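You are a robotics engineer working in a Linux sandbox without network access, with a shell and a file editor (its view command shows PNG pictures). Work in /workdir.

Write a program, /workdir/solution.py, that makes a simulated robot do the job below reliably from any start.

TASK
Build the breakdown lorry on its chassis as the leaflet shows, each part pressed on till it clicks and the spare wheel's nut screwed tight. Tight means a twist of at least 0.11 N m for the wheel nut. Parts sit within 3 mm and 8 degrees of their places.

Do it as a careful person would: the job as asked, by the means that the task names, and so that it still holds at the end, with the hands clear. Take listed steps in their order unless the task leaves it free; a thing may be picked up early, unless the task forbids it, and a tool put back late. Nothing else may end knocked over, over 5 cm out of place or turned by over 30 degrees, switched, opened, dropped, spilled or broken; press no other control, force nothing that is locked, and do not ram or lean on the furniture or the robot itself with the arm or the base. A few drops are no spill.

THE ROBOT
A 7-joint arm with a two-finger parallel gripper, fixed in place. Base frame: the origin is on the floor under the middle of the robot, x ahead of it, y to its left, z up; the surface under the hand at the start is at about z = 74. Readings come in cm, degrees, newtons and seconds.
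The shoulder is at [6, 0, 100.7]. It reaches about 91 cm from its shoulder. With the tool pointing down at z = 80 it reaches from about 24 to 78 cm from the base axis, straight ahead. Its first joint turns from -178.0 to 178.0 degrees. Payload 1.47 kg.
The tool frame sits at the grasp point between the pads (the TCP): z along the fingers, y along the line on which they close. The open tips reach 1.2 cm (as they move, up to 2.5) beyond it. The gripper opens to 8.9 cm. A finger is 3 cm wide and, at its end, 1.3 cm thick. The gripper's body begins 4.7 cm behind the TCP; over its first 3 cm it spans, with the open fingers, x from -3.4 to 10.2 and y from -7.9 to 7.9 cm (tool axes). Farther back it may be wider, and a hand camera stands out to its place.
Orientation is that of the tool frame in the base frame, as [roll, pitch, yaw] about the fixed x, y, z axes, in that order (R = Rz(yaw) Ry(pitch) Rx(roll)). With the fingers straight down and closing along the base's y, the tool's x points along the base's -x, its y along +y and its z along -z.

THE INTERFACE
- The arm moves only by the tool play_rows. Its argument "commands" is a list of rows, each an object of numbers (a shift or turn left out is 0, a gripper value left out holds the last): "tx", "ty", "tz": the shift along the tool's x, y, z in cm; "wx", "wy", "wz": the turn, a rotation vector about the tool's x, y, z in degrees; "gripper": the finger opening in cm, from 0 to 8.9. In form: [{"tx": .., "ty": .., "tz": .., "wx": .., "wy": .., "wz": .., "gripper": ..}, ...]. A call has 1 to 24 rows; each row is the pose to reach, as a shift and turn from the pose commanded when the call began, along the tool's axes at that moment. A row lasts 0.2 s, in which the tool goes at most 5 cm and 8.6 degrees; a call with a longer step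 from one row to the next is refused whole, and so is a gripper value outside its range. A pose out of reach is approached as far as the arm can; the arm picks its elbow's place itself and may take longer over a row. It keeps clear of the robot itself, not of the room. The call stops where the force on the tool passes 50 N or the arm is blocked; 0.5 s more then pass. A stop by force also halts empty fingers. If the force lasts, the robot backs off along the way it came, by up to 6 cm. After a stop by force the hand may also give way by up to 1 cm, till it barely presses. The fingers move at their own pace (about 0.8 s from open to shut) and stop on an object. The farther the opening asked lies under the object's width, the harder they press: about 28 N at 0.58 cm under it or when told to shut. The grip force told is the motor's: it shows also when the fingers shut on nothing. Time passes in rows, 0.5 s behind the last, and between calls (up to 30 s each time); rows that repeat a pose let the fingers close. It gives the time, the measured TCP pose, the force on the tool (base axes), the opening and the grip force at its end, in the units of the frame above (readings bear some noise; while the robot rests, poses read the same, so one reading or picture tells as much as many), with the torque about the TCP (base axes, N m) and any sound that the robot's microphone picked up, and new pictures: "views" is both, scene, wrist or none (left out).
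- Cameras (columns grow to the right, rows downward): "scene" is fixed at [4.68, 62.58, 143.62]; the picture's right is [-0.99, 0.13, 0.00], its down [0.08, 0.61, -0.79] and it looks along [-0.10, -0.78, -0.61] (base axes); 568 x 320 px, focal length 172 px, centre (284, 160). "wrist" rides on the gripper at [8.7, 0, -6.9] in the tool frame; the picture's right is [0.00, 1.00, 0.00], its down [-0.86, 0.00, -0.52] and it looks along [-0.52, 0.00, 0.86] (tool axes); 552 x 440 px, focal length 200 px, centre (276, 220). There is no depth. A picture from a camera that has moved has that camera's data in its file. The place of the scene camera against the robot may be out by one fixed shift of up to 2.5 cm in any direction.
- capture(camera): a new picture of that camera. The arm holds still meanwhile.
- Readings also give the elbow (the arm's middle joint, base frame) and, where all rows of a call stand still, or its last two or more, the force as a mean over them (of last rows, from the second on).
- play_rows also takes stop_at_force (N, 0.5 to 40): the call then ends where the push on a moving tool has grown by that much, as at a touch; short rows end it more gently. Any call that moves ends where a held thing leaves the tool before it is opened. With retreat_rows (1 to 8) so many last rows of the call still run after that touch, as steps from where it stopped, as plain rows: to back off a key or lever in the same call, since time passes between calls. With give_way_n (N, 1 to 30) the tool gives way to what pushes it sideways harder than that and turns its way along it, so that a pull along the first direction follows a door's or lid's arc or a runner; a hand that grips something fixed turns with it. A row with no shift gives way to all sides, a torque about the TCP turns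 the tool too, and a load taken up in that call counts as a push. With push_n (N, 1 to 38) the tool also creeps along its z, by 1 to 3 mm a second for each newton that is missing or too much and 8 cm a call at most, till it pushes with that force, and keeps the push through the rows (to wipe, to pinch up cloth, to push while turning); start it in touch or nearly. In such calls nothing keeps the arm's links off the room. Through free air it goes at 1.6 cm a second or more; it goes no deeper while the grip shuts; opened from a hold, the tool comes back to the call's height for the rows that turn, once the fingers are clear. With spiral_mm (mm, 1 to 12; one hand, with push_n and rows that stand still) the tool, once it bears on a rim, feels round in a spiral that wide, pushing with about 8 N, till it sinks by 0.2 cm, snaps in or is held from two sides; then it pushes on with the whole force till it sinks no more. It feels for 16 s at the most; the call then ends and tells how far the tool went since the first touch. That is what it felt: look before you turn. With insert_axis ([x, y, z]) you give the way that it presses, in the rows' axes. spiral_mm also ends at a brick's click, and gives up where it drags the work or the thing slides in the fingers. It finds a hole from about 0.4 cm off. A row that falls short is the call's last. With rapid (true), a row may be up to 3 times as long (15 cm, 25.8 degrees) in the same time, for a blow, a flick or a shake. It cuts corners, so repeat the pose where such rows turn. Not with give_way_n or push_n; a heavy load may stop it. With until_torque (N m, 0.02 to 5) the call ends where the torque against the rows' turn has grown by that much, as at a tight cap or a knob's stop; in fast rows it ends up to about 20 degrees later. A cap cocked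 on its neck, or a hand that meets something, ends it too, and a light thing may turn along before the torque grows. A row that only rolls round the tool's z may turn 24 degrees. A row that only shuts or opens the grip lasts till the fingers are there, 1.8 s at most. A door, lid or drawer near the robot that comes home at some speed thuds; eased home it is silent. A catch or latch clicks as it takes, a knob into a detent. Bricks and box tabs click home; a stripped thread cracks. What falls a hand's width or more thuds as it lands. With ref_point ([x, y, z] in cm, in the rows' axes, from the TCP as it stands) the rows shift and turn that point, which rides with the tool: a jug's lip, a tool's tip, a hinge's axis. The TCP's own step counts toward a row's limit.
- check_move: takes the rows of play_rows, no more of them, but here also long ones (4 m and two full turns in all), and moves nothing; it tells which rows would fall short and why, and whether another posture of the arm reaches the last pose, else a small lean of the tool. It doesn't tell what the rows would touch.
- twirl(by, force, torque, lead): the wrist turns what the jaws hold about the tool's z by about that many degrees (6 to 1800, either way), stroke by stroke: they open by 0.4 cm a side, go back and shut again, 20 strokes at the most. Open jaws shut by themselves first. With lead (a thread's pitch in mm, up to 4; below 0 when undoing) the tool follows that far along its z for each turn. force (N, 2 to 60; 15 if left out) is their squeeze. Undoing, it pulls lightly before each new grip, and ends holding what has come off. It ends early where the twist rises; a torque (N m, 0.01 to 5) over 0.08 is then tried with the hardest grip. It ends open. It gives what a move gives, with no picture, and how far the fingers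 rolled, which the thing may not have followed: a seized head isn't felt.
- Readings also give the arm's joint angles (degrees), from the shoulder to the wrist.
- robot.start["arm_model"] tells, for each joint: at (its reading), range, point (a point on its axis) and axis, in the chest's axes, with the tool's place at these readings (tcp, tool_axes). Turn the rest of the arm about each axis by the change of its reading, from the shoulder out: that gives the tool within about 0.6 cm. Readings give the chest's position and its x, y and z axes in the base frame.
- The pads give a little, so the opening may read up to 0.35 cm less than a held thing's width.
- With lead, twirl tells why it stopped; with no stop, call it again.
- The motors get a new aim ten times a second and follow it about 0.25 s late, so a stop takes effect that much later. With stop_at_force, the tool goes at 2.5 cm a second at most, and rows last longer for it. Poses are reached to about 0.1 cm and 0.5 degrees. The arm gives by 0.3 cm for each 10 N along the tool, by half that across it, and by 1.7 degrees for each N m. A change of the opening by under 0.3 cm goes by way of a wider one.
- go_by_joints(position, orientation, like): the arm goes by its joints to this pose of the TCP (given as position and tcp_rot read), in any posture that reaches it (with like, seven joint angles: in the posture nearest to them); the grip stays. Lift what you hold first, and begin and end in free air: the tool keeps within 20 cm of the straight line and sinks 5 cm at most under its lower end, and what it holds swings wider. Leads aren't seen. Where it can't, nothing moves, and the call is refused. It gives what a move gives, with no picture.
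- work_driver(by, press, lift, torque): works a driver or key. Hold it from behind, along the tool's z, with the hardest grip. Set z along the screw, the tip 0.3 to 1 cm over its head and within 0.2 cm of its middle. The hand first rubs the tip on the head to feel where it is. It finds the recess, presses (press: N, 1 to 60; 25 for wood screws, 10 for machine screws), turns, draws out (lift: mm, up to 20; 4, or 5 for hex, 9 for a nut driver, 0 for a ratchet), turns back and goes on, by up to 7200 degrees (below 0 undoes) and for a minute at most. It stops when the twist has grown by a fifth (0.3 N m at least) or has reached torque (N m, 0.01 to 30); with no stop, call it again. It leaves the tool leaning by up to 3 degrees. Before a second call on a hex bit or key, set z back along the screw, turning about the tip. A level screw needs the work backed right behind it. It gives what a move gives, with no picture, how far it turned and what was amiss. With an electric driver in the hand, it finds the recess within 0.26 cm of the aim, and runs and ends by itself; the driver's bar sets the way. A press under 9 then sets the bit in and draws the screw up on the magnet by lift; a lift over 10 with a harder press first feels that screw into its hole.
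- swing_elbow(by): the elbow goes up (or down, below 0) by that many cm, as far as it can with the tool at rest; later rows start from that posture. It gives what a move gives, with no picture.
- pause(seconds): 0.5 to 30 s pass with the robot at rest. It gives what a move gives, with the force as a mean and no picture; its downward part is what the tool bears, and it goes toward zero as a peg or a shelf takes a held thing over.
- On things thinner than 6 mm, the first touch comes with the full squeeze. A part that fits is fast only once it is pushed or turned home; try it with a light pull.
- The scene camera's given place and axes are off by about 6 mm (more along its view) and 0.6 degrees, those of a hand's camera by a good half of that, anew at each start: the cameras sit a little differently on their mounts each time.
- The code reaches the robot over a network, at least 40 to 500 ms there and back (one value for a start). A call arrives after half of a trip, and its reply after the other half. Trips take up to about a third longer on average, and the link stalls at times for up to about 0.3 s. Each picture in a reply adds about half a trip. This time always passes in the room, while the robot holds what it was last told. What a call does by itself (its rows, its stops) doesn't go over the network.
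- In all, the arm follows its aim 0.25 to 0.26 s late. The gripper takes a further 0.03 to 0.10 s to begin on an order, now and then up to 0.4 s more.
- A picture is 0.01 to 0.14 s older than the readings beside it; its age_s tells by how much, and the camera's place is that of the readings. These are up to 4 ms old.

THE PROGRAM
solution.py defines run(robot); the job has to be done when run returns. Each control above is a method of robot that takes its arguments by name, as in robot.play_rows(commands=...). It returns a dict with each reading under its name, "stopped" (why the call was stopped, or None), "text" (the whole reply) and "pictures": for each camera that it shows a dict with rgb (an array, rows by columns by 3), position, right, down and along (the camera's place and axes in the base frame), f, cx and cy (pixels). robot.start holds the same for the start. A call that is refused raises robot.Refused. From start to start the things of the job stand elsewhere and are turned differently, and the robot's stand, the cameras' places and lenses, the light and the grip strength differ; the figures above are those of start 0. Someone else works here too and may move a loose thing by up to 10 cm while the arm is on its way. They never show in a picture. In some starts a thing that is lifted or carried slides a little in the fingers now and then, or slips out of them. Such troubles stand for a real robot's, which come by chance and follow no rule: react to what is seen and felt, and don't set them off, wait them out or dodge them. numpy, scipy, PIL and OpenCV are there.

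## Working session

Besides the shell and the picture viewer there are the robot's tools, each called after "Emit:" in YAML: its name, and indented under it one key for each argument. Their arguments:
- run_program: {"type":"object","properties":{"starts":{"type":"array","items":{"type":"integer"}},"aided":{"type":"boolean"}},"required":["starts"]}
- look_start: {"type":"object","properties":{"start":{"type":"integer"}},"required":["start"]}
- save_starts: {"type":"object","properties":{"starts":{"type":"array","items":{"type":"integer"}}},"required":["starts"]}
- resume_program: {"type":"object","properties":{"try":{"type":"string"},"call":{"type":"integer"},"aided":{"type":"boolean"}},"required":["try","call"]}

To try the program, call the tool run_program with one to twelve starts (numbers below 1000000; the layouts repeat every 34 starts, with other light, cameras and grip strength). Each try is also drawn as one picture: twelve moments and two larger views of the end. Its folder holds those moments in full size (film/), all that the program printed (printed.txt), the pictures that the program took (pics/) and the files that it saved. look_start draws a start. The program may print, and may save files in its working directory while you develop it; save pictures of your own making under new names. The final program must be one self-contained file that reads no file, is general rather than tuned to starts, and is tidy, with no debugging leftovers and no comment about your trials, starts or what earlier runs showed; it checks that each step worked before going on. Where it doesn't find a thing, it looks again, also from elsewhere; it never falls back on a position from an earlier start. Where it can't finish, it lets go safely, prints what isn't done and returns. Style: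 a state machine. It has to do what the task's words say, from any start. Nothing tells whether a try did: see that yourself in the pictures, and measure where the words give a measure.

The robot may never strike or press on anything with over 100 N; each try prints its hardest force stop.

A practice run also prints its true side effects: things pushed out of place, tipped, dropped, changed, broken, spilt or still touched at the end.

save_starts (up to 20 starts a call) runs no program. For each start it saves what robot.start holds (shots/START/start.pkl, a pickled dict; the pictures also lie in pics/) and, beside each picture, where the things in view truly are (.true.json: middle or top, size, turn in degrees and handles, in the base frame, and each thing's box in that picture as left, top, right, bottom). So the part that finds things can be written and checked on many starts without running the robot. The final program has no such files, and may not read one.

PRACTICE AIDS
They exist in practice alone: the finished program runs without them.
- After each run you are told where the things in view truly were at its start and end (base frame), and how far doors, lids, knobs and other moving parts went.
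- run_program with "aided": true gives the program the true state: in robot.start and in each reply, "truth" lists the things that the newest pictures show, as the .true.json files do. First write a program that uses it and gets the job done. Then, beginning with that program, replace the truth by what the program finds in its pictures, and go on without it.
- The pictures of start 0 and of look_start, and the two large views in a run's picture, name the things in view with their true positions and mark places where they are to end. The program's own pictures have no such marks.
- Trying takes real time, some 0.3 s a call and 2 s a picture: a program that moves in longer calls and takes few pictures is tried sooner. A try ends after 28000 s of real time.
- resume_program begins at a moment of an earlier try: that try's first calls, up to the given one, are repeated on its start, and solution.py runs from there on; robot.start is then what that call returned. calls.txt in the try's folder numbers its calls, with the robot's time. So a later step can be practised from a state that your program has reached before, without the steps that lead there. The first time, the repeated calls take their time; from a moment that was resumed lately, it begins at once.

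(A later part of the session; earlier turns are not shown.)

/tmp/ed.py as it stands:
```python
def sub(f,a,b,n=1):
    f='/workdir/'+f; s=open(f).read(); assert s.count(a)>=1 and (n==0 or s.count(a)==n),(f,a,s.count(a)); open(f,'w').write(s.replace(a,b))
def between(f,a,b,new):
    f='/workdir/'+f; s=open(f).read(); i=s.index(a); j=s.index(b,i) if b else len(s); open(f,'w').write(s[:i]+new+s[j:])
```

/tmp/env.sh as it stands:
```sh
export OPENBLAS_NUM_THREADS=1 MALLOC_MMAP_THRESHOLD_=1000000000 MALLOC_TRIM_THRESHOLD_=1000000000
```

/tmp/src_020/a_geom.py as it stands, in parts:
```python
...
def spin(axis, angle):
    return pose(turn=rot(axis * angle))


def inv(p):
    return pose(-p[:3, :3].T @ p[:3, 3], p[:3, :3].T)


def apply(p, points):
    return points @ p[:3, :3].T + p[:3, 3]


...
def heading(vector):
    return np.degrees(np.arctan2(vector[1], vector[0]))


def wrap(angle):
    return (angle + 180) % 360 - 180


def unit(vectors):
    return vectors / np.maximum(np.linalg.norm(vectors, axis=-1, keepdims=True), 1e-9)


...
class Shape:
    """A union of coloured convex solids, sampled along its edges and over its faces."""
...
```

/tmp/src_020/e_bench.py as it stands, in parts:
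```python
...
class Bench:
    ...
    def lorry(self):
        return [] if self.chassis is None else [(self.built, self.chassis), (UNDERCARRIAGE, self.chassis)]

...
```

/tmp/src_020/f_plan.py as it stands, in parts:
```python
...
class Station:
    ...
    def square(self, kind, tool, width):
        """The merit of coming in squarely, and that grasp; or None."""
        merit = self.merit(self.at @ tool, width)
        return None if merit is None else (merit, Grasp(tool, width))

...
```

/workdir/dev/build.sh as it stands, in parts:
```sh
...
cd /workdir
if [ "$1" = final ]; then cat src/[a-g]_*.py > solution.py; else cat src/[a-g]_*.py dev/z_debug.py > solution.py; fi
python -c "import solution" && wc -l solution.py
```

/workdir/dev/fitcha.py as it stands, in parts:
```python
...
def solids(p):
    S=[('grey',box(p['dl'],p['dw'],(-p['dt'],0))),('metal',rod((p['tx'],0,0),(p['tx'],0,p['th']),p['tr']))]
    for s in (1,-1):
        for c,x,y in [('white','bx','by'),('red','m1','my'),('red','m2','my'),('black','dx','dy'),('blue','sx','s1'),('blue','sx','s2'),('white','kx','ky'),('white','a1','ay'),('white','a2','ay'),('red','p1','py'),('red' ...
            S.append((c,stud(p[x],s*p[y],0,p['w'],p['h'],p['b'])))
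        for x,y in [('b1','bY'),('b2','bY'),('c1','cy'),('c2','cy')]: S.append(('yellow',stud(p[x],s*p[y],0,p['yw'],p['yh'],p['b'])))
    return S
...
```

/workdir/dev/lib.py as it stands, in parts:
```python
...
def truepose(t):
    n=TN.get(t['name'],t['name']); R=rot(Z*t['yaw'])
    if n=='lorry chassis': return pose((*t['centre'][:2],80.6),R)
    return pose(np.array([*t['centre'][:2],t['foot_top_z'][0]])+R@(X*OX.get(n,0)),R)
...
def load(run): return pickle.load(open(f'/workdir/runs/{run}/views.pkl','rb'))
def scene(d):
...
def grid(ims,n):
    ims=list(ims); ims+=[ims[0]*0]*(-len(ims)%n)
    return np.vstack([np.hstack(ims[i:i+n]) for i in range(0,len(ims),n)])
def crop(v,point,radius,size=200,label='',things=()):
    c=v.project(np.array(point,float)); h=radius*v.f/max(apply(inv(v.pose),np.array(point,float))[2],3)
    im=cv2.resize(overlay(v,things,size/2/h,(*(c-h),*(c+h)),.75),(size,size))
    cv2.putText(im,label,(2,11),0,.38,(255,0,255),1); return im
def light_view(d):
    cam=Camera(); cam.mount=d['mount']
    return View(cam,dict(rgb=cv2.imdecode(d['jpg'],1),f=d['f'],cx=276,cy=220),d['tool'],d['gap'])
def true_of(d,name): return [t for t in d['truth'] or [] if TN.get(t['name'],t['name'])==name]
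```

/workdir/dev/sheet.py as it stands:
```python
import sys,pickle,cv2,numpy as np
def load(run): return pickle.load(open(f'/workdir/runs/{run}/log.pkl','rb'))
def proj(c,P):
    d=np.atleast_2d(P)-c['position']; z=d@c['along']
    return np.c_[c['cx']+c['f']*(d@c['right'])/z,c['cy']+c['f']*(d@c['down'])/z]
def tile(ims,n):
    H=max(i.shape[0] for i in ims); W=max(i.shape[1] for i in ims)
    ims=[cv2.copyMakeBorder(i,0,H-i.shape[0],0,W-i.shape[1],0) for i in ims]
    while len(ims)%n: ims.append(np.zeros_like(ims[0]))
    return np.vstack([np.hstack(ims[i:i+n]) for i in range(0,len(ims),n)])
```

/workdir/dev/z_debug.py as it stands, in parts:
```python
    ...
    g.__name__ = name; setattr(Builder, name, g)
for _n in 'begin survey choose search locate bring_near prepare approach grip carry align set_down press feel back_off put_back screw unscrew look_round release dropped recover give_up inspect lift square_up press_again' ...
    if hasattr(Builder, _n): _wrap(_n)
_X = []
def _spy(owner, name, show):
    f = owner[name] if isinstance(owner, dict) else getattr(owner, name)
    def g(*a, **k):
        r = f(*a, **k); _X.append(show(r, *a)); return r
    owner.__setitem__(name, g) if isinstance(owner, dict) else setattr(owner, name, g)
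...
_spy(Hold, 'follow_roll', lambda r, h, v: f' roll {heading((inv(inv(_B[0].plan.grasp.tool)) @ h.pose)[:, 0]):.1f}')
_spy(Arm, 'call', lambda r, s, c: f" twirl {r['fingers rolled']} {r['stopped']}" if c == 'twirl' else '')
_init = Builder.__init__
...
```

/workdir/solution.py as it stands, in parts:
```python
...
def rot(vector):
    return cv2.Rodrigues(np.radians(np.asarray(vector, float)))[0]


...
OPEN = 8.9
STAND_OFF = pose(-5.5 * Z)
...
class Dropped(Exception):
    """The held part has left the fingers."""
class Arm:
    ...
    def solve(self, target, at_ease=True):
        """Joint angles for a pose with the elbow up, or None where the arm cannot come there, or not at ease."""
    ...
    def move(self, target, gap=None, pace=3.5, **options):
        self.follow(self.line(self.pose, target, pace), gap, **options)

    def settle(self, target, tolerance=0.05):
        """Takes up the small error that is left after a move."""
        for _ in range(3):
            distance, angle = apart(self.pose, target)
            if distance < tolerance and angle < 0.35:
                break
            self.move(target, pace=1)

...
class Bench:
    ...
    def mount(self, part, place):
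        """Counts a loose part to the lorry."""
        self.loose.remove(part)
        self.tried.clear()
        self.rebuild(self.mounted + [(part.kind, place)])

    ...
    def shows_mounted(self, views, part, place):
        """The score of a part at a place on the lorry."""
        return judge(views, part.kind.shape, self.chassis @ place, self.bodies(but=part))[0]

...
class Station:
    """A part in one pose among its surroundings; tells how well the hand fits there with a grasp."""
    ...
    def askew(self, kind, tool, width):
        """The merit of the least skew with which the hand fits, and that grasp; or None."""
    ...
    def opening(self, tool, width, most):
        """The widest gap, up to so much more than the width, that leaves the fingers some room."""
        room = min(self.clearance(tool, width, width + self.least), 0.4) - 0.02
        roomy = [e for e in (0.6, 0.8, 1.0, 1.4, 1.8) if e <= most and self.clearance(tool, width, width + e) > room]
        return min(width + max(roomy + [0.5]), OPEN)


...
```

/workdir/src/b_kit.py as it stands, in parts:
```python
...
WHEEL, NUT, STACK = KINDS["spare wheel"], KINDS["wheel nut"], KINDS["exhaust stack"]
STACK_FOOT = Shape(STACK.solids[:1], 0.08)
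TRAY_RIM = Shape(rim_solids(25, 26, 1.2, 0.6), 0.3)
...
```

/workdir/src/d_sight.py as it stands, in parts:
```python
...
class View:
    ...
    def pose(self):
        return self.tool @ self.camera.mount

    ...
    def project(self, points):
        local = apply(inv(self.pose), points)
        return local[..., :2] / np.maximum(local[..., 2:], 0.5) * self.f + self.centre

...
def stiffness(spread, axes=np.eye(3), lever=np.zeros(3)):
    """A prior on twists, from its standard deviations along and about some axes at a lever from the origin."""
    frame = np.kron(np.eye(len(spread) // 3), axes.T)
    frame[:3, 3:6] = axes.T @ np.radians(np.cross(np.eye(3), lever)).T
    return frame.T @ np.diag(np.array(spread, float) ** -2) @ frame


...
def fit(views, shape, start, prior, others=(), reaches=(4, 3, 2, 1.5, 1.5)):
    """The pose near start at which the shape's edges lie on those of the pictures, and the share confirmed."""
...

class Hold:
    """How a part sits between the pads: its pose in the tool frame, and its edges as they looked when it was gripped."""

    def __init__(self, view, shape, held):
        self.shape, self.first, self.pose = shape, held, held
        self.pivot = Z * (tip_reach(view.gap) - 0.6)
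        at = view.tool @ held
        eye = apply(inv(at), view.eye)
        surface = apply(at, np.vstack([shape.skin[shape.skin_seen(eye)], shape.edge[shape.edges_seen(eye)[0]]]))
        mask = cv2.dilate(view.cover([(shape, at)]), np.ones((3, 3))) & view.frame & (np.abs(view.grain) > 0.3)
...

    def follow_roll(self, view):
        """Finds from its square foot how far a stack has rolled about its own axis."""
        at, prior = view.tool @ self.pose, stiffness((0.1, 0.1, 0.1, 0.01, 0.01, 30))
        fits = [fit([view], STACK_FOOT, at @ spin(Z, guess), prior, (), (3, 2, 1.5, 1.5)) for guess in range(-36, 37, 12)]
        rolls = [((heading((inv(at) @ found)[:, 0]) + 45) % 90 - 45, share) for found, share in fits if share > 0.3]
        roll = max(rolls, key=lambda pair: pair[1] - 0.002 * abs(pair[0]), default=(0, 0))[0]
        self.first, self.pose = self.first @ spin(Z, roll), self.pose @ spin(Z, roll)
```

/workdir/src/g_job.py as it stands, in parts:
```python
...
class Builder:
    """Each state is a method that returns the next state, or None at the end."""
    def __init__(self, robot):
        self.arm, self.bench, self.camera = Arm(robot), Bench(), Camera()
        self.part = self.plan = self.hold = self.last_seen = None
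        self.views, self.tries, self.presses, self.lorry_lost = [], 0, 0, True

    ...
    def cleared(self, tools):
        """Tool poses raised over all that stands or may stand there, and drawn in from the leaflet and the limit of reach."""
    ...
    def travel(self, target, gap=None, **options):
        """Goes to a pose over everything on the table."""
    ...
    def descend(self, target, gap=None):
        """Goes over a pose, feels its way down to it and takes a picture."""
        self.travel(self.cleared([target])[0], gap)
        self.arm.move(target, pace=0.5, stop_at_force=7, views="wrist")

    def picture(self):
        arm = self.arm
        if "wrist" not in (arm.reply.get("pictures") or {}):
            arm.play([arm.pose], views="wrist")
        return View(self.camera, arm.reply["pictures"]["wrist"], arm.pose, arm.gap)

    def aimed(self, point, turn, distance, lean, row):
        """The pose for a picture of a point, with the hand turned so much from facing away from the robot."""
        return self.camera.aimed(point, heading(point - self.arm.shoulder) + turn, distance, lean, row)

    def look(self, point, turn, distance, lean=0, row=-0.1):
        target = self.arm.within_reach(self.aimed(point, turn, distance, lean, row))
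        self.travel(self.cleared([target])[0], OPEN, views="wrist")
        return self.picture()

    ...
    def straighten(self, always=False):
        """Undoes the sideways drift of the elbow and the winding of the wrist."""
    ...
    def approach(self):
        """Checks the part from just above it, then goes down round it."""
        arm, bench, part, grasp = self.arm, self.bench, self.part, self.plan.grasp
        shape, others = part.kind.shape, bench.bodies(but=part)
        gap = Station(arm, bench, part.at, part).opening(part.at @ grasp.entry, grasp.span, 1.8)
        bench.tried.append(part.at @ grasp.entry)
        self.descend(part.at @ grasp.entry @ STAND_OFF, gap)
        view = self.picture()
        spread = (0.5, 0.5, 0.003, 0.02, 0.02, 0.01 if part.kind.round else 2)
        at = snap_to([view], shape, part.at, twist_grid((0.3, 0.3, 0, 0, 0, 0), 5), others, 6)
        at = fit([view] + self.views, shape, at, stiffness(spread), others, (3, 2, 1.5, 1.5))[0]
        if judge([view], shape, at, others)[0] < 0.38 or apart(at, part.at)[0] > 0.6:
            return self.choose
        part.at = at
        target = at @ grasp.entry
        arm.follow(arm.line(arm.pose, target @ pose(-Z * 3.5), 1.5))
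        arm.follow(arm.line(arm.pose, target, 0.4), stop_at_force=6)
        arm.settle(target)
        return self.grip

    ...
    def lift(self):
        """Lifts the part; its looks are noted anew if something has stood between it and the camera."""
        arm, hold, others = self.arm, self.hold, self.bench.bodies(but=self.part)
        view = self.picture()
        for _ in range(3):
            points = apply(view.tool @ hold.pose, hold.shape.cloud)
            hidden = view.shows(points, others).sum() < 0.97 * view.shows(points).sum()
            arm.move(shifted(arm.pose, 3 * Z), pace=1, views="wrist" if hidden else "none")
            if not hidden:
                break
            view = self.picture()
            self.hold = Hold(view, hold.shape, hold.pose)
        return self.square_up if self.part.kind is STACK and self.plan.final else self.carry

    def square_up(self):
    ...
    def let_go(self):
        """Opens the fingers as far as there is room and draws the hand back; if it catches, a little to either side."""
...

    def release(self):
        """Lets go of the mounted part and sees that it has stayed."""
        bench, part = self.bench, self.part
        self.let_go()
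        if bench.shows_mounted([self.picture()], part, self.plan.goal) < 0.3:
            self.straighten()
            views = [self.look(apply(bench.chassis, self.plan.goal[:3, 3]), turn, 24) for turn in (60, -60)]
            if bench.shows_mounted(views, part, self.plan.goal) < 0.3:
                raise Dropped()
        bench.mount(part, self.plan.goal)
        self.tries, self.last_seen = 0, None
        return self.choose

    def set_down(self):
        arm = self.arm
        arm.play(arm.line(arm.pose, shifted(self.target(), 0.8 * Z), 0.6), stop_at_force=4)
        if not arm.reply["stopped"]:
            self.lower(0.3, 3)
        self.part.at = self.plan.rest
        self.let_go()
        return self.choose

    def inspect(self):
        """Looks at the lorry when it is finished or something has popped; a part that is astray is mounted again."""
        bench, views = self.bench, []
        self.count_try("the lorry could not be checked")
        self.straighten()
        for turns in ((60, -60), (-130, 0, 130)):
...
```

```bash
cd /workdir; . /tmp/env.sh; cat > dev/q4.py <<'E'
from lib import *
out=[]
for run in sorted(glob.glob('/workdir/runs/02[056]_*')+glob.glob('/workdir/runs/017_*')):
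  run=run.split('/')[-1]; L=load(run); k=0
  for d in L:
    if d['part'] and d['part'][0]=='exhaust stack' and d['state'] in('square_up','release'):
        t=min(true_of(d,'exhaust stack'),key=lambda t:np.linalg.norm(t['centre']-d['tool'][:3,3]),default=None)
        out.append((run,d,t))
pickle.dump(out,open('/tmp/stack.pkl','wb'))
E
python dev/q4.py; cat > dev/q5.py <<'E'
from lib import *
D=pickle.load(open('/tmp/stack.pkl','rb'))
ims=[];E=[]
for run,d,t in D:
    if not t or d['state'] not in('release',): continue
    v,B=scene(d); at=B.chassis@d['plan'][2]
    true=(wrap(t['yaw']-heading(at[:,0]))+45)%90-45
    oth=B.lorry()+[(Shape(STACK.solids[1:]),at)]
    prior=stiffness((0.05,0.05,0.02,0.01,0.01,30))
    fits = [fit([v], STACK_FOOT, at @ spin(Z, g), prior, oth, (3, 2, 1.5, 1.5)) for g in (-12,0,12)]
    rolls = [((heading((inv(at) @ f)[:, 0]) + 45) % 90 - 45, s) for f, s in fits]
    r,s=max(rolls,key=lambda p:p[1]-0.002*abs(p[0]))
    E.append(r-true)
    if abs(true)>3 or abs(r-true)>2.5:
        print(run[1:],d['call'],'true %5.1f est %5.1f share %.2f'%(true,r,s))
        ims.append(crop(v,apply(at,Z*1),2.2,200,f"{run[1:]} {true:.0f} {r:.0f}"))
print(len(E),np.std(E),np.abs(E).max())
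cv2.imwrite('/tmp/a.png',grid(ims[:24],8))
E
python dev/q5.py
```

```text
17_start20 310 true   1.1 est  -3.5 share 0.57
17_start24 301 true  -0.1 est   2.5 share 0.66
17_start26 371 true  -0.1 est   4.5 share 0.56
17_start27 297 true  -0.0 est  -3.5 share 0.53
17_start27 322 true   8.1 est   8.7 share 0.52
17_start9 318 true  -0.9 est   4.5 share 0.60
20_start15 343 true   0.2 est   3.7 share 0.64
20_start23 307 true   0.7 est  -2.3 share 0.61
20_start26 317 true  -0.6 est  -3.3 share 0.62
20_start26 340 true  -0.6 est   3.0 share 0.65
20_start29 323 true  -5.1 est  -5.6 share 0.60
20_start29 346 true  -5.0 est   0.5 share 0.58
20_start31 275 true  -1.1 est   2.8 share 0.63
20_start32 291 true  -2.1 est   0.8 share 0.67
25_start43 330 true   2.2 est   5.5 share 0.63
25_start43 353 true  -7.9 est  -8.3 share 0.66
25_start46 326 true   0.0 est   3.5 share 0.61
25_start46 354 true  -1.0 est  -5.9 share 0.60
25_start48 367 true  -1.0 est  -3.9 share 0.59
25_start53 319 true   0.1 est  -2.9 share 0.66
25_start56 283 true -10.1 est  -9.1 share 0.57
52 2.4965244909578406 5.502735458893049
```

View /tmp/a.png

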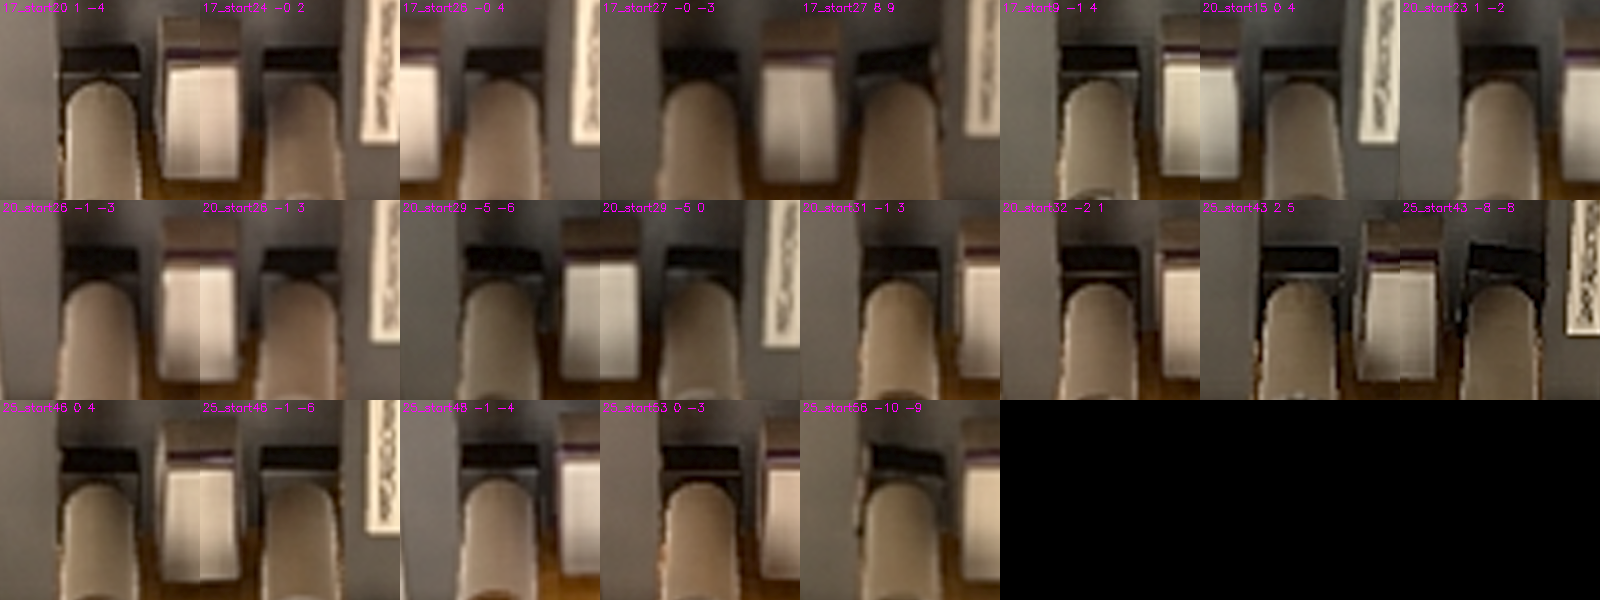

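```bash
cd /workdir; . /tmp/env.sh; cat > dev/q5.py <<'E'
from lib import *
D=pickle.load(open('/tmp/stack.pkl','rb'))
STEM=Shape(STACK.solids[1:])
def by_fit(v,at,oth,sp,sh=STACK_FOOT):
    prior=stiffness((sp,sp,0.05,0.01,0.01,30))
    fits = [fit([v], sh, at @ spin(Z, g), prior, oth, (3, 2, 1.5, 1.5)) for g in (-12,0,12)]
    rolls = [((heading((inv(at) @ f)[:, 0]) + 45) % 90 - 45, s) for f, s in fits]
    return max(rolls,key=lambda p:p[1]-0.002*abs(p[0]))[0]
def by_bar(v,at,half=0.65):
    e=apply(inv(at),v.eye); face=90*round(heading(e)/90)
    best=[]
    for roll in np.arange(-30,30.1,0.5):
        F=at@spin(Z,face+roll); tot=0
        for z in (0,1.48):
            P=apply(F,np.array([(0.865,y,z) for y in np.linspace(-half,half,25)])); px=v.project(P)
            n=np.tile(unit(px[-1]-px[0])[::-1]*(1,-1),(len(px),1))
            steps=np.arange(-3.5,3.6,0.25)
            g=(px[:,None]+steps[None,:,None]*n[:,None]).astype(np.float32)
            c=cv2.remap(v.log,g[...,0],g[...,1],cv2.INTER_CUBIC).mean(2).mean(0)
            tot+=(np.diff(c)**2).sum()
        best.append((tot,roll))
    return max(best)[1]
R={}
for run,d,t in D:
    if not t: continue
    v,B=scene(d)
    if d['state']=='release': at=B.chassis@d['plan'][2]; oth=B.lorry()+[(STEM,at)]
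    else: at=v.tool@inv(d['plan'][0]); oth=[]
    if np.linalg.norm(at[:3,3]-truepose(t)[:3,3])>1: continue
    true=(wrap(t['yaw']-heading(at[:,0]))+45)%90-45
    e=np.array([by_fit(v,at,oth,.1),by_fit(v,at,oth,.5),by_bar(v,at),by_bar(v,at,.75),by_bar(v,at,.55)])-true
    R.setdefault(d['state'],[]).append(e)
    if np.abs(e[1:3]).max()>2.5 or abs(true)>4: print(run,d['call'],d['state'],'%.1f'%true,e)
for k,e in R.items(): print(k,len(e),np.sqrt(np.mean(np.square(e),0)),np.abs(e).max(0))
E
python dev/q5.py
```

```text
017_start16 349 release -0.0 [  0.05   0.05 -20.45 -18.45 -21.45]
017_start16 370 release 1.0 [-1.03 -1.03 18.97 17.97 22.47]
017_start24 301 release -0.1 [2.94 3.02 1.63 0.63 2.13]
017_start26 350 release -1.1 [-2.46 -2.74  0.65  0.15 31.15]
017_start27 297 release -0.0 [-4.03 -4.17 30.01  0.51 29.51]
017_start27 322 release 8.1 [-1.26 -1.37  1.93  2.43  2.93]
017_start29 284 release -1.1 [-1.18 -1.21 31.07  0.57 31.07]
017_start29 306 release -0.1 [2.19 2.32 3.06 1.06 3.06]
020_start15 321 release -1.0 [  0.99   0.99 -29.01 -29.01 -29.01]
020_start15 343 release 0.2 [3.73 1.21 3.31 2.31 2.31]
020_start23 307 release 0.7 [-3.3  -3.4  -1.21 -0.71 -0.71]
020_start26 317 release -0.6 [-2.91 -2.98 30.62 -0.38 30.62]
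020_start26 340 release -0.6 [2.64 2.68 1.06 1.06 1.06]
020_start27 305 release -0.1 [-2.48 -2.73 27.1  21.6  29.6 ]
020_start29 314 square_up -5.3 [-0.63 -0.79 -0.2   0.3  -0.7 ]
020_start29 323 release -5.1 [-0.26 -0.28  2.14  1.14 35.14]
020_start29 346 release -5.0 [5.21 5.38 6.03 4.53 7.53]
020_start31 275 release -1.1 [ 4.05  4.06 -0.35  0.15 31.15]
020_start32 291 release -2.1 [3.24 3.42 1.65 1.15 1.65]
020_start32 311 release -0.1 [1.97 1.9  3.57 3.07 4.07]
025_start40 258 square_up 8.2 [-0.4  -0.35 -1.2  -0.7  -0.7 ]
025_start40 288 release 1.1 [1.75 2.28 6.36 0.36 7.36]
025_start43 321 square_up -1.2 [-2.5  -2.97 -2.8  -2.3  -4.3 ]
025_start43 330 release 2.2 [2.94 2.61 0.28 0.78 0.28]
025_start43 353 release -7.9 [-0.1  -0.05  2.44  1.94  4.44]
025_start46 326 release 0.0 [ 3.69 -4.33  0.5   0.5   0.5 ]
025_start46 354 release -1.0 [-4.84 -4.83 -0.47 -0.47  0.03]
025_start48 367 release -1.0 [ 2.06 -2.72 -0.47 -0.47 -0.47]
025_start53 319 release 0.1 [-3.15 -3.18  0.36  0.36  0.36]
025_start53 362 release 0.3 [-0.26 -0.26 29.74 29.74 29.74]
025_start56 283 release -10.1 [1.49 1.5  1.61 0.61 1.11]
025_start56 306 release 0.8 [1.47 1.55 5.2  2.7  8.2 ]
025_start59 300 release -0.1 [-2.45 -2.52  1.06  1.56  1.06]
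025_start59 323 release -0.0 [  1.86   1.83   7.03   1.03 -29.47]
025_start62 283 release -0.9 [-2.27 -2.12 14.94  0.94 30.94]
026_start56 301 square_up 0.6 [-0.08  3.93  0.9   0.9   0.9 ]
release 52 [ 2.36  2.37 11.18  7.5  15.48] [ 5.21  5.38 31.07 29.74 35.14]
square_up 37 [0.9  1.17 0.82 0.77 1.01] [2.5  3.93 2.8  2.3  4.3 ]
```

```bash
cd /workdir; . /tmp/env.sh; sed -i "s/in('square_up','release')/in('square_up','release','align')/" dev/q4.py; python dev/q4.py; cat > dev/q5.py <<'E'
from lib import *
D=pickle.load(open('/tmp/stack.pkl','rb'))
def by_bar(v,at,half=0.75,reach=2.5,zs=(0,),power=2):
    e=apply(inv(at),v.eye); face=90*round(heading(e)/90)
    best=[]
    for roll in np.arange(-30,30.1,0.5):
        F=at@spin(Z,face+roll); tot=0
        for z in zs:
            P=apply(F,np.array([(0.865,y,z) for y in np.linspace(-half,half,25)])); px=v.project(P)
            n=np.tile(unit(px[-1]-px[0])[::-1]*(1,-1),(len(px),1))
            steps=np.arange(-reach,reach+.1,0.25)
            g=(px[:,None]+steps[None,:,None]*n[:,None]).astype(np.float32)
            c=cv2.remap(v.log,g[...,0],g[...,1],cv2.INTER_CUBIC).mean(2).mean(0)
            tot+=(np.abs(np.diff(c))**power).sum()
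        best.append((tot,roll))
    return max(best)[1]
def by_line(v,at,half=0.7,reach=2.5):
    e=apply(inv(at),v.eye); face=90*round(heading(e)/90); roll=0; ys=np.linspace(-half,half,21)
    for it in range(3):
        F=at@spin(Z,face+roll); P=apply(F,np.array([(0.865,y,0) for y in ys])); steps=np.linspace(-.3,.3,25)
        g=v.project(P[:,None]+steps[None,:,None]*F[:3,0]).astype(np.float32)
        c=cv2.remap(v.log,g[...,0],g[...,1],cv2.INTER_CUBIC).mean(2); w=np.maximum(np.diff(c,axis=1),0)**2
        off=(w*(steps[1:]+steps[:-1])/2).sum(1)/(w.sum(1)+1e-9)
        roll-=np.degrees(np.polyfit(ys,off,1)[0])
    return roll
R={}
for run,d,t in D:
    if not t: continue
    v=light_view(d)
    if d['state']=='release': at=d['chassis']@d['plan'][2]
    else: at=v.tool@inv(d['plan'][0])
    if np.linalg.norm(at[:3,3]-truepose(t)[:3,3])>1: continue
    true=(wrap(t['yaw']-heading(at[:,0]))+45)%90-45
    e=np.array([by_bar(v,at),by_bar(v,at,.65),by_bar(v,at,.65,3.5),by_bar(v,at,.7,power=4),by_line(v,at),by_line(v,at,.6)])-true
    R.setdefault(d['state'],[]).append(e)
    if d['state']!='align' and (np.abs(e[[0,4]]).max()>2.5 or abs(true)>4): print(run,d['call'],d['state'],'%.1f'%true,e)
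for k,e in R.items(): print(k,len(e),np.sqrt(np.mean(np.square(e),0)),np.abs(e).max(0))
E
python dev/q5.py
```

```text
017_start16 349 release -0.0 [ 9.05  8.05 12.05  8.05 -4.35 -5.78]
017_start16 370 release 1.0 [ 19.47  20.97  28.97  26.47 -20.01 -20.5 ]
017_start27 297 release -0.0 [ -3.99 -29.99 -29.99  -1.49  -3.46  -3.84]
017_start27 322 release 8.1 [2.43 1.93 1.93 1.43 1.5  1.54]
017_start29 284 release -1.1 [  0.07 -14.43 -27.93   0.07  -2.88  -4.93]
017_start29 306 release -0.1 [2.06 5.56 5.56 3.56 2.67 2.83]
020_start15 321 release -1.0 [-29.01 -29.01 -29.01 -29.01   4.99  -0.32]
020_start17 272 release 1.1 [-1.63 -1.13 -1.13 -1.13 -2.87 -3.48]
020_start26 317 release -0.6 [ -3.88  -7.88 -16.88  -3.38  -1.99  -2.04]
020_start29 314 square_up -5.3 [0.3  0.3  0.3  0.8  0.23 0.07]
020_start29 323 release -5.1 [2.14 4.64 4.64 2.14 2.08 2.89]
020_start29 346 release -5.0 [4.53 5.03 5.03 4.03 1.92 1.71]
025_start40 258 square_up 8.2 [-0.7  -0.7  -0.7  -0.7  -0.61 -0.43]
025_start40 288 release 1.1 [3.36 6.36 6.36 2.36 4.53 5.52]
025_start43 353 release -7.9 [1.94 3.44 2.44 1.94 1.47 1.94]
025_start46 317 square_up -0.4 [-4.6  -4.6  -2.6  -4.6  -2.12 -2.03]
025_start46 341 square_up -0.0 [-11.   -12.5    0.5   -5.5    0.24   0.18]
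025_start48 358 square_up 0.8 [2.7  2.7  0.7  1.7  1.07 1.04]
025_start53 362 release 0.3 [29.74 29.74 29.74 29.74 -3.66 -6.04]
025_start56 283 release -10.1 [-0.39  0.11  0.11  0.11  0.99  0.92]
025_start56 306 release 0.8 [2.7  5.2  5.7  1.7  1.73 2.09]
025_start59 314 square_up -1.0 [4.5  6.   1.5  4.5  1.39 1.51]
025_start59 323 release -0.0 [2.03 8.53 7.03 2.53 2.84 4.01]
align 53 [24.87 24.55 24.55 23.84 24.72 26.78] [38.   33.4  37.5  38.   46.18 45.42]
release 52 [ 6.69  8.98 10.61  7.1   3.39  3.65] [29.74 29.99 29.99 29.74 20.01 20.5 ]
square_up 37 [2.26 5.66 5.19 1.55 0.73 0.83] [11.   30.7  31.2   5.5   2.12  2.91]
```

```bash
cd /workdir; . /tmp/env.sh; cat > /tmp/e.py <<'E'
import sys; sys.path.insert(0,'/tmp')
from ed import *
s=open('/workdir/src/d_sight.py').read()
i=s.index('    def follow_roll')
s=s[:i]+'''    def follow_roll(self, view):
        """Follows a stack that has rolled about its own axis."""
        roll = spin(Z, foot_roll([view], view.tool @ self.pose))
        self.first, self.pose = self.first @ roll, self.pose @ roll
'''
s=s.replace('''class Hold:
''','''def foot_roll(views, at, others=()):
    """How far the square foot of a stack is turned from a pose."""
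    prior, others = stiffness((0.1, 0.1, 0.1, 0.01, 0.01, 30)), [*others, (STACK_STEM, at)]
    fits = [fit(views, STACK_FOOT, at @ spin(Z, guess), prior, others, (3, 2, 1.5, 1.5)) for guess in range(-36, 37, 12)]
    rolls = [((heading((inv(at) @ found)[:, 0]) + 45) % 90 - 45, share) for found, share in fits if share > 0.3]
    return max(rolls, key=lambda pair: pair[1] - 0.004 * abs(pair[0]), default=(0, 0))[0]


class Hold:
''')
open('/workdir/src/d_sight.py','w').write(s)
sub('src/b_kit.py','STACK_FOOT = Shape(STACK.solids[:1], 0.08)','STACK_FOOT, STACK_STEM = Shape(STACK.solids[:1], 0.08), Shape(STACK.solids[1:])',1)
f='src/g_job.py'
sub(f,'''        view = self.picture()
        for _ in range(3):
''','''        view, pops = self.picture(), arm.sounds["pop"]
        for _ in range(3):
''',1)
sub(f,'''            self.hold = Hold(view, hold.shape, hold.pose)
''','''            self.hold = Hold(view, hold.shape, hold.pose)
        arm.sounds["pop"] = pops
''',1)
sub(f,'''        """Lifts the part; its looks are noted anew if something has stood between it and the camera."""''','''        """Lifts the part, off its stud if need be; its looks are noted anew if something has hidden it."""''',1)
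between(f,'    def release(self):','    def set_down(self):','''    def release(self):
        """Lets go of the mounted part and sees that it has stayed, and that a stack stands square."""
        bench, part, goal = self.bench, self.part, self.plan.goal
        self.let_go()
        views = [self.picture()]
        if bench.shows_mounted(views, part, goal) < 0.3:
            self.straighten()
            views = [self.look(apply(bench.chassis, goal[:3, 3]), turn, 24) for turn in (60, -60)]
            if bench.shows_mounted(views, part, goal) < 0.3:
                raise Dropped()
        if part.kind is STACK and self.retakes < 2 and abs(foot_roll(views, bench.chassis @ goal, bench.lorry())) > 5.5:
            return self.retake
        bench.mount(part, goal)
        self.tries, self.retakes, self.last_seen = 0, 0, None
        return self.choose

    def retake(self):
        """Goes down round a stack that has clicked on askew, to pull it off and press it on again."""
        print(f"The {self.part.kind.name} sits askew.")
        self.retakes += 1
        target = self.bench.chassis @ self.plan.goal @ self.plan.grasp.tool
        self.descend(target @ STAND_OFF, Station(self.arm, self.bench, target, self.part).opening(target, self.plan.grasp.width, 1.4))
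        self.arm.move(target, pace=0.4, stop_at_force=6)
        self.arm.settle(target)
        return self.grip

''')
sub(f,'self.views, self.tries, self.presses, self.lorry_lost = [], 0, 0, True','self.tries = self.presses = self.retakes = 0\n        self.views, self.lorry_lost = [], True',1)
sub('dev/z_debug.py',"lift square_up press_again'","lift square_up press_again retake'",1)
sub('dev/z_debug.py',"_spy(Arm, 'call'","_spy(globals(), 'foot_roll', lambda r, *a: f' foot {r:.1f}')\n_spy(Arm, 'call'",1)
E
python /tmp/e.py; grep -n "def retake" -A3 src/g_job.py; grep -n "def set_down" src/g_job.py
cat > /tmp/x2.py <<'E'

_rel0 = Builder.release
def _rel1(b):
    if b.part.kind is not STACK: return _rel0(b)
    b.state = 'x_held'; b.picture()
    r = _rel0(b)
    if r == b.retake: return r
    ch = b.bench.chassis; goal = b.bench.mounted[-1][1]; at = ch @ goal; side = np.sign(goal[1, 3]); pt = apply(at, Z * 0.8)
    back = b.arm.pose
    for name, az, lean in (('x_rear', 15, -12), ('x_diag', 45, -12), ('x_side', 80, -12)):
        want = ch[:3, :3] @ rot(Z * az * side) @ X
        tools = [b.camera.aimed(pt, yaw, 17, lean, 0) for yaw in range(0, 360, 5)]
        tool = max(tools, key=lambda t: unit(((t @ b.camera.mount)[:3, 3] - pt) * (1, 1, 0)) @ want)
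        tool = b.cleared([tool])[0]
        if b.arm.solve(tool) is None: continue
        b.state = name
        try: b.travel(tool, OPEN, views='wrist'); b.picture()
        except Blocked: pass
    return r
Builder.release = _rel1
_rel1.__name__ = 'release'
_fr = foot_roll
_FORCED = []
def foot_roll(views, at, others=()):
    r = _fr(views, at, others)
    if len(others) and not _FORCED and int(views[0].f * 100) % 2: _FORCED.append(1); _X.append(' FORCED'); return 9
    return r
E
sh dev/build.sh; cat /tmp/x2.py >> solution.py; python -c "import solution"; cat > dev/q5.py <<'E'
from lib import *
D=pickle.load(open('/tmp/stack.pkl','rb')); R={}
for run,d,t in D:
    if not t or d['state']=='align': continue
    v,B=scene(d)
    if d['state']=='release': at=B.chassis@d['plan'][2]; oth=B.lorry()
    else: at=v.tool@inv(d['plan'][0]); oth=[]
    if np.linalg.norm(at[:3,3]-truepose(t)[:3,3])>1: continue
    true=(wrap(t['yaw']-heading(at[:,0]))+45)%90-45
    r=foot_roll([v],at,oth); R.setdefault(d['state'],[]).append(r-true)
    if abs(r-true)>3.5 or abs(true)>4: print(run,d['call'],d['state'],'%.1f %.1f'%(true,r))
for k,e in R.items(): print(k,len(e),np.sqrt(np.mean(np.square(e),0)),np.abs(e).max(0))
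E
python dev/q5.py
```

```text
429:    def retake(self):
430-        """Goes down round a stack that has clicked on askew, to pull it off and press it on again."""
431-        print(f"The {self.part.kind.name} sits askew.")
432-        self.retakes += 1
439:    def set_down(self):
2265 solution.py
017_start26 371 release -0.1 3.9
017_start27 297 release -0.0 -4.0
017_start27 322 release 8.1 9.4
017_start9 318 release -0.9 5.3
020_start15 343 release 0.2 4.5
020_start17 295 release -0.7 -5.9
020_start29 314 square_up -5.3 -5.9
020_start29 323 release -5.1 -5.9
020_start29 346 release -5.0 0.8
020_start31 275 release -1.1 2.9
025_start40 258 square_up 8.2 7.6
025_start43 353 release -7.9 -8.1
025_start46 326 release 0.0 3.7
025_start46 354 release -1.0 -6.7
025_start56 283 release -10.1 -6.5
025_start62 283 release -0.9 5.8
release 52 2.916405547395837 6.750105702274304
square_up 37 0.7665513693645365 2.375787588553848
```

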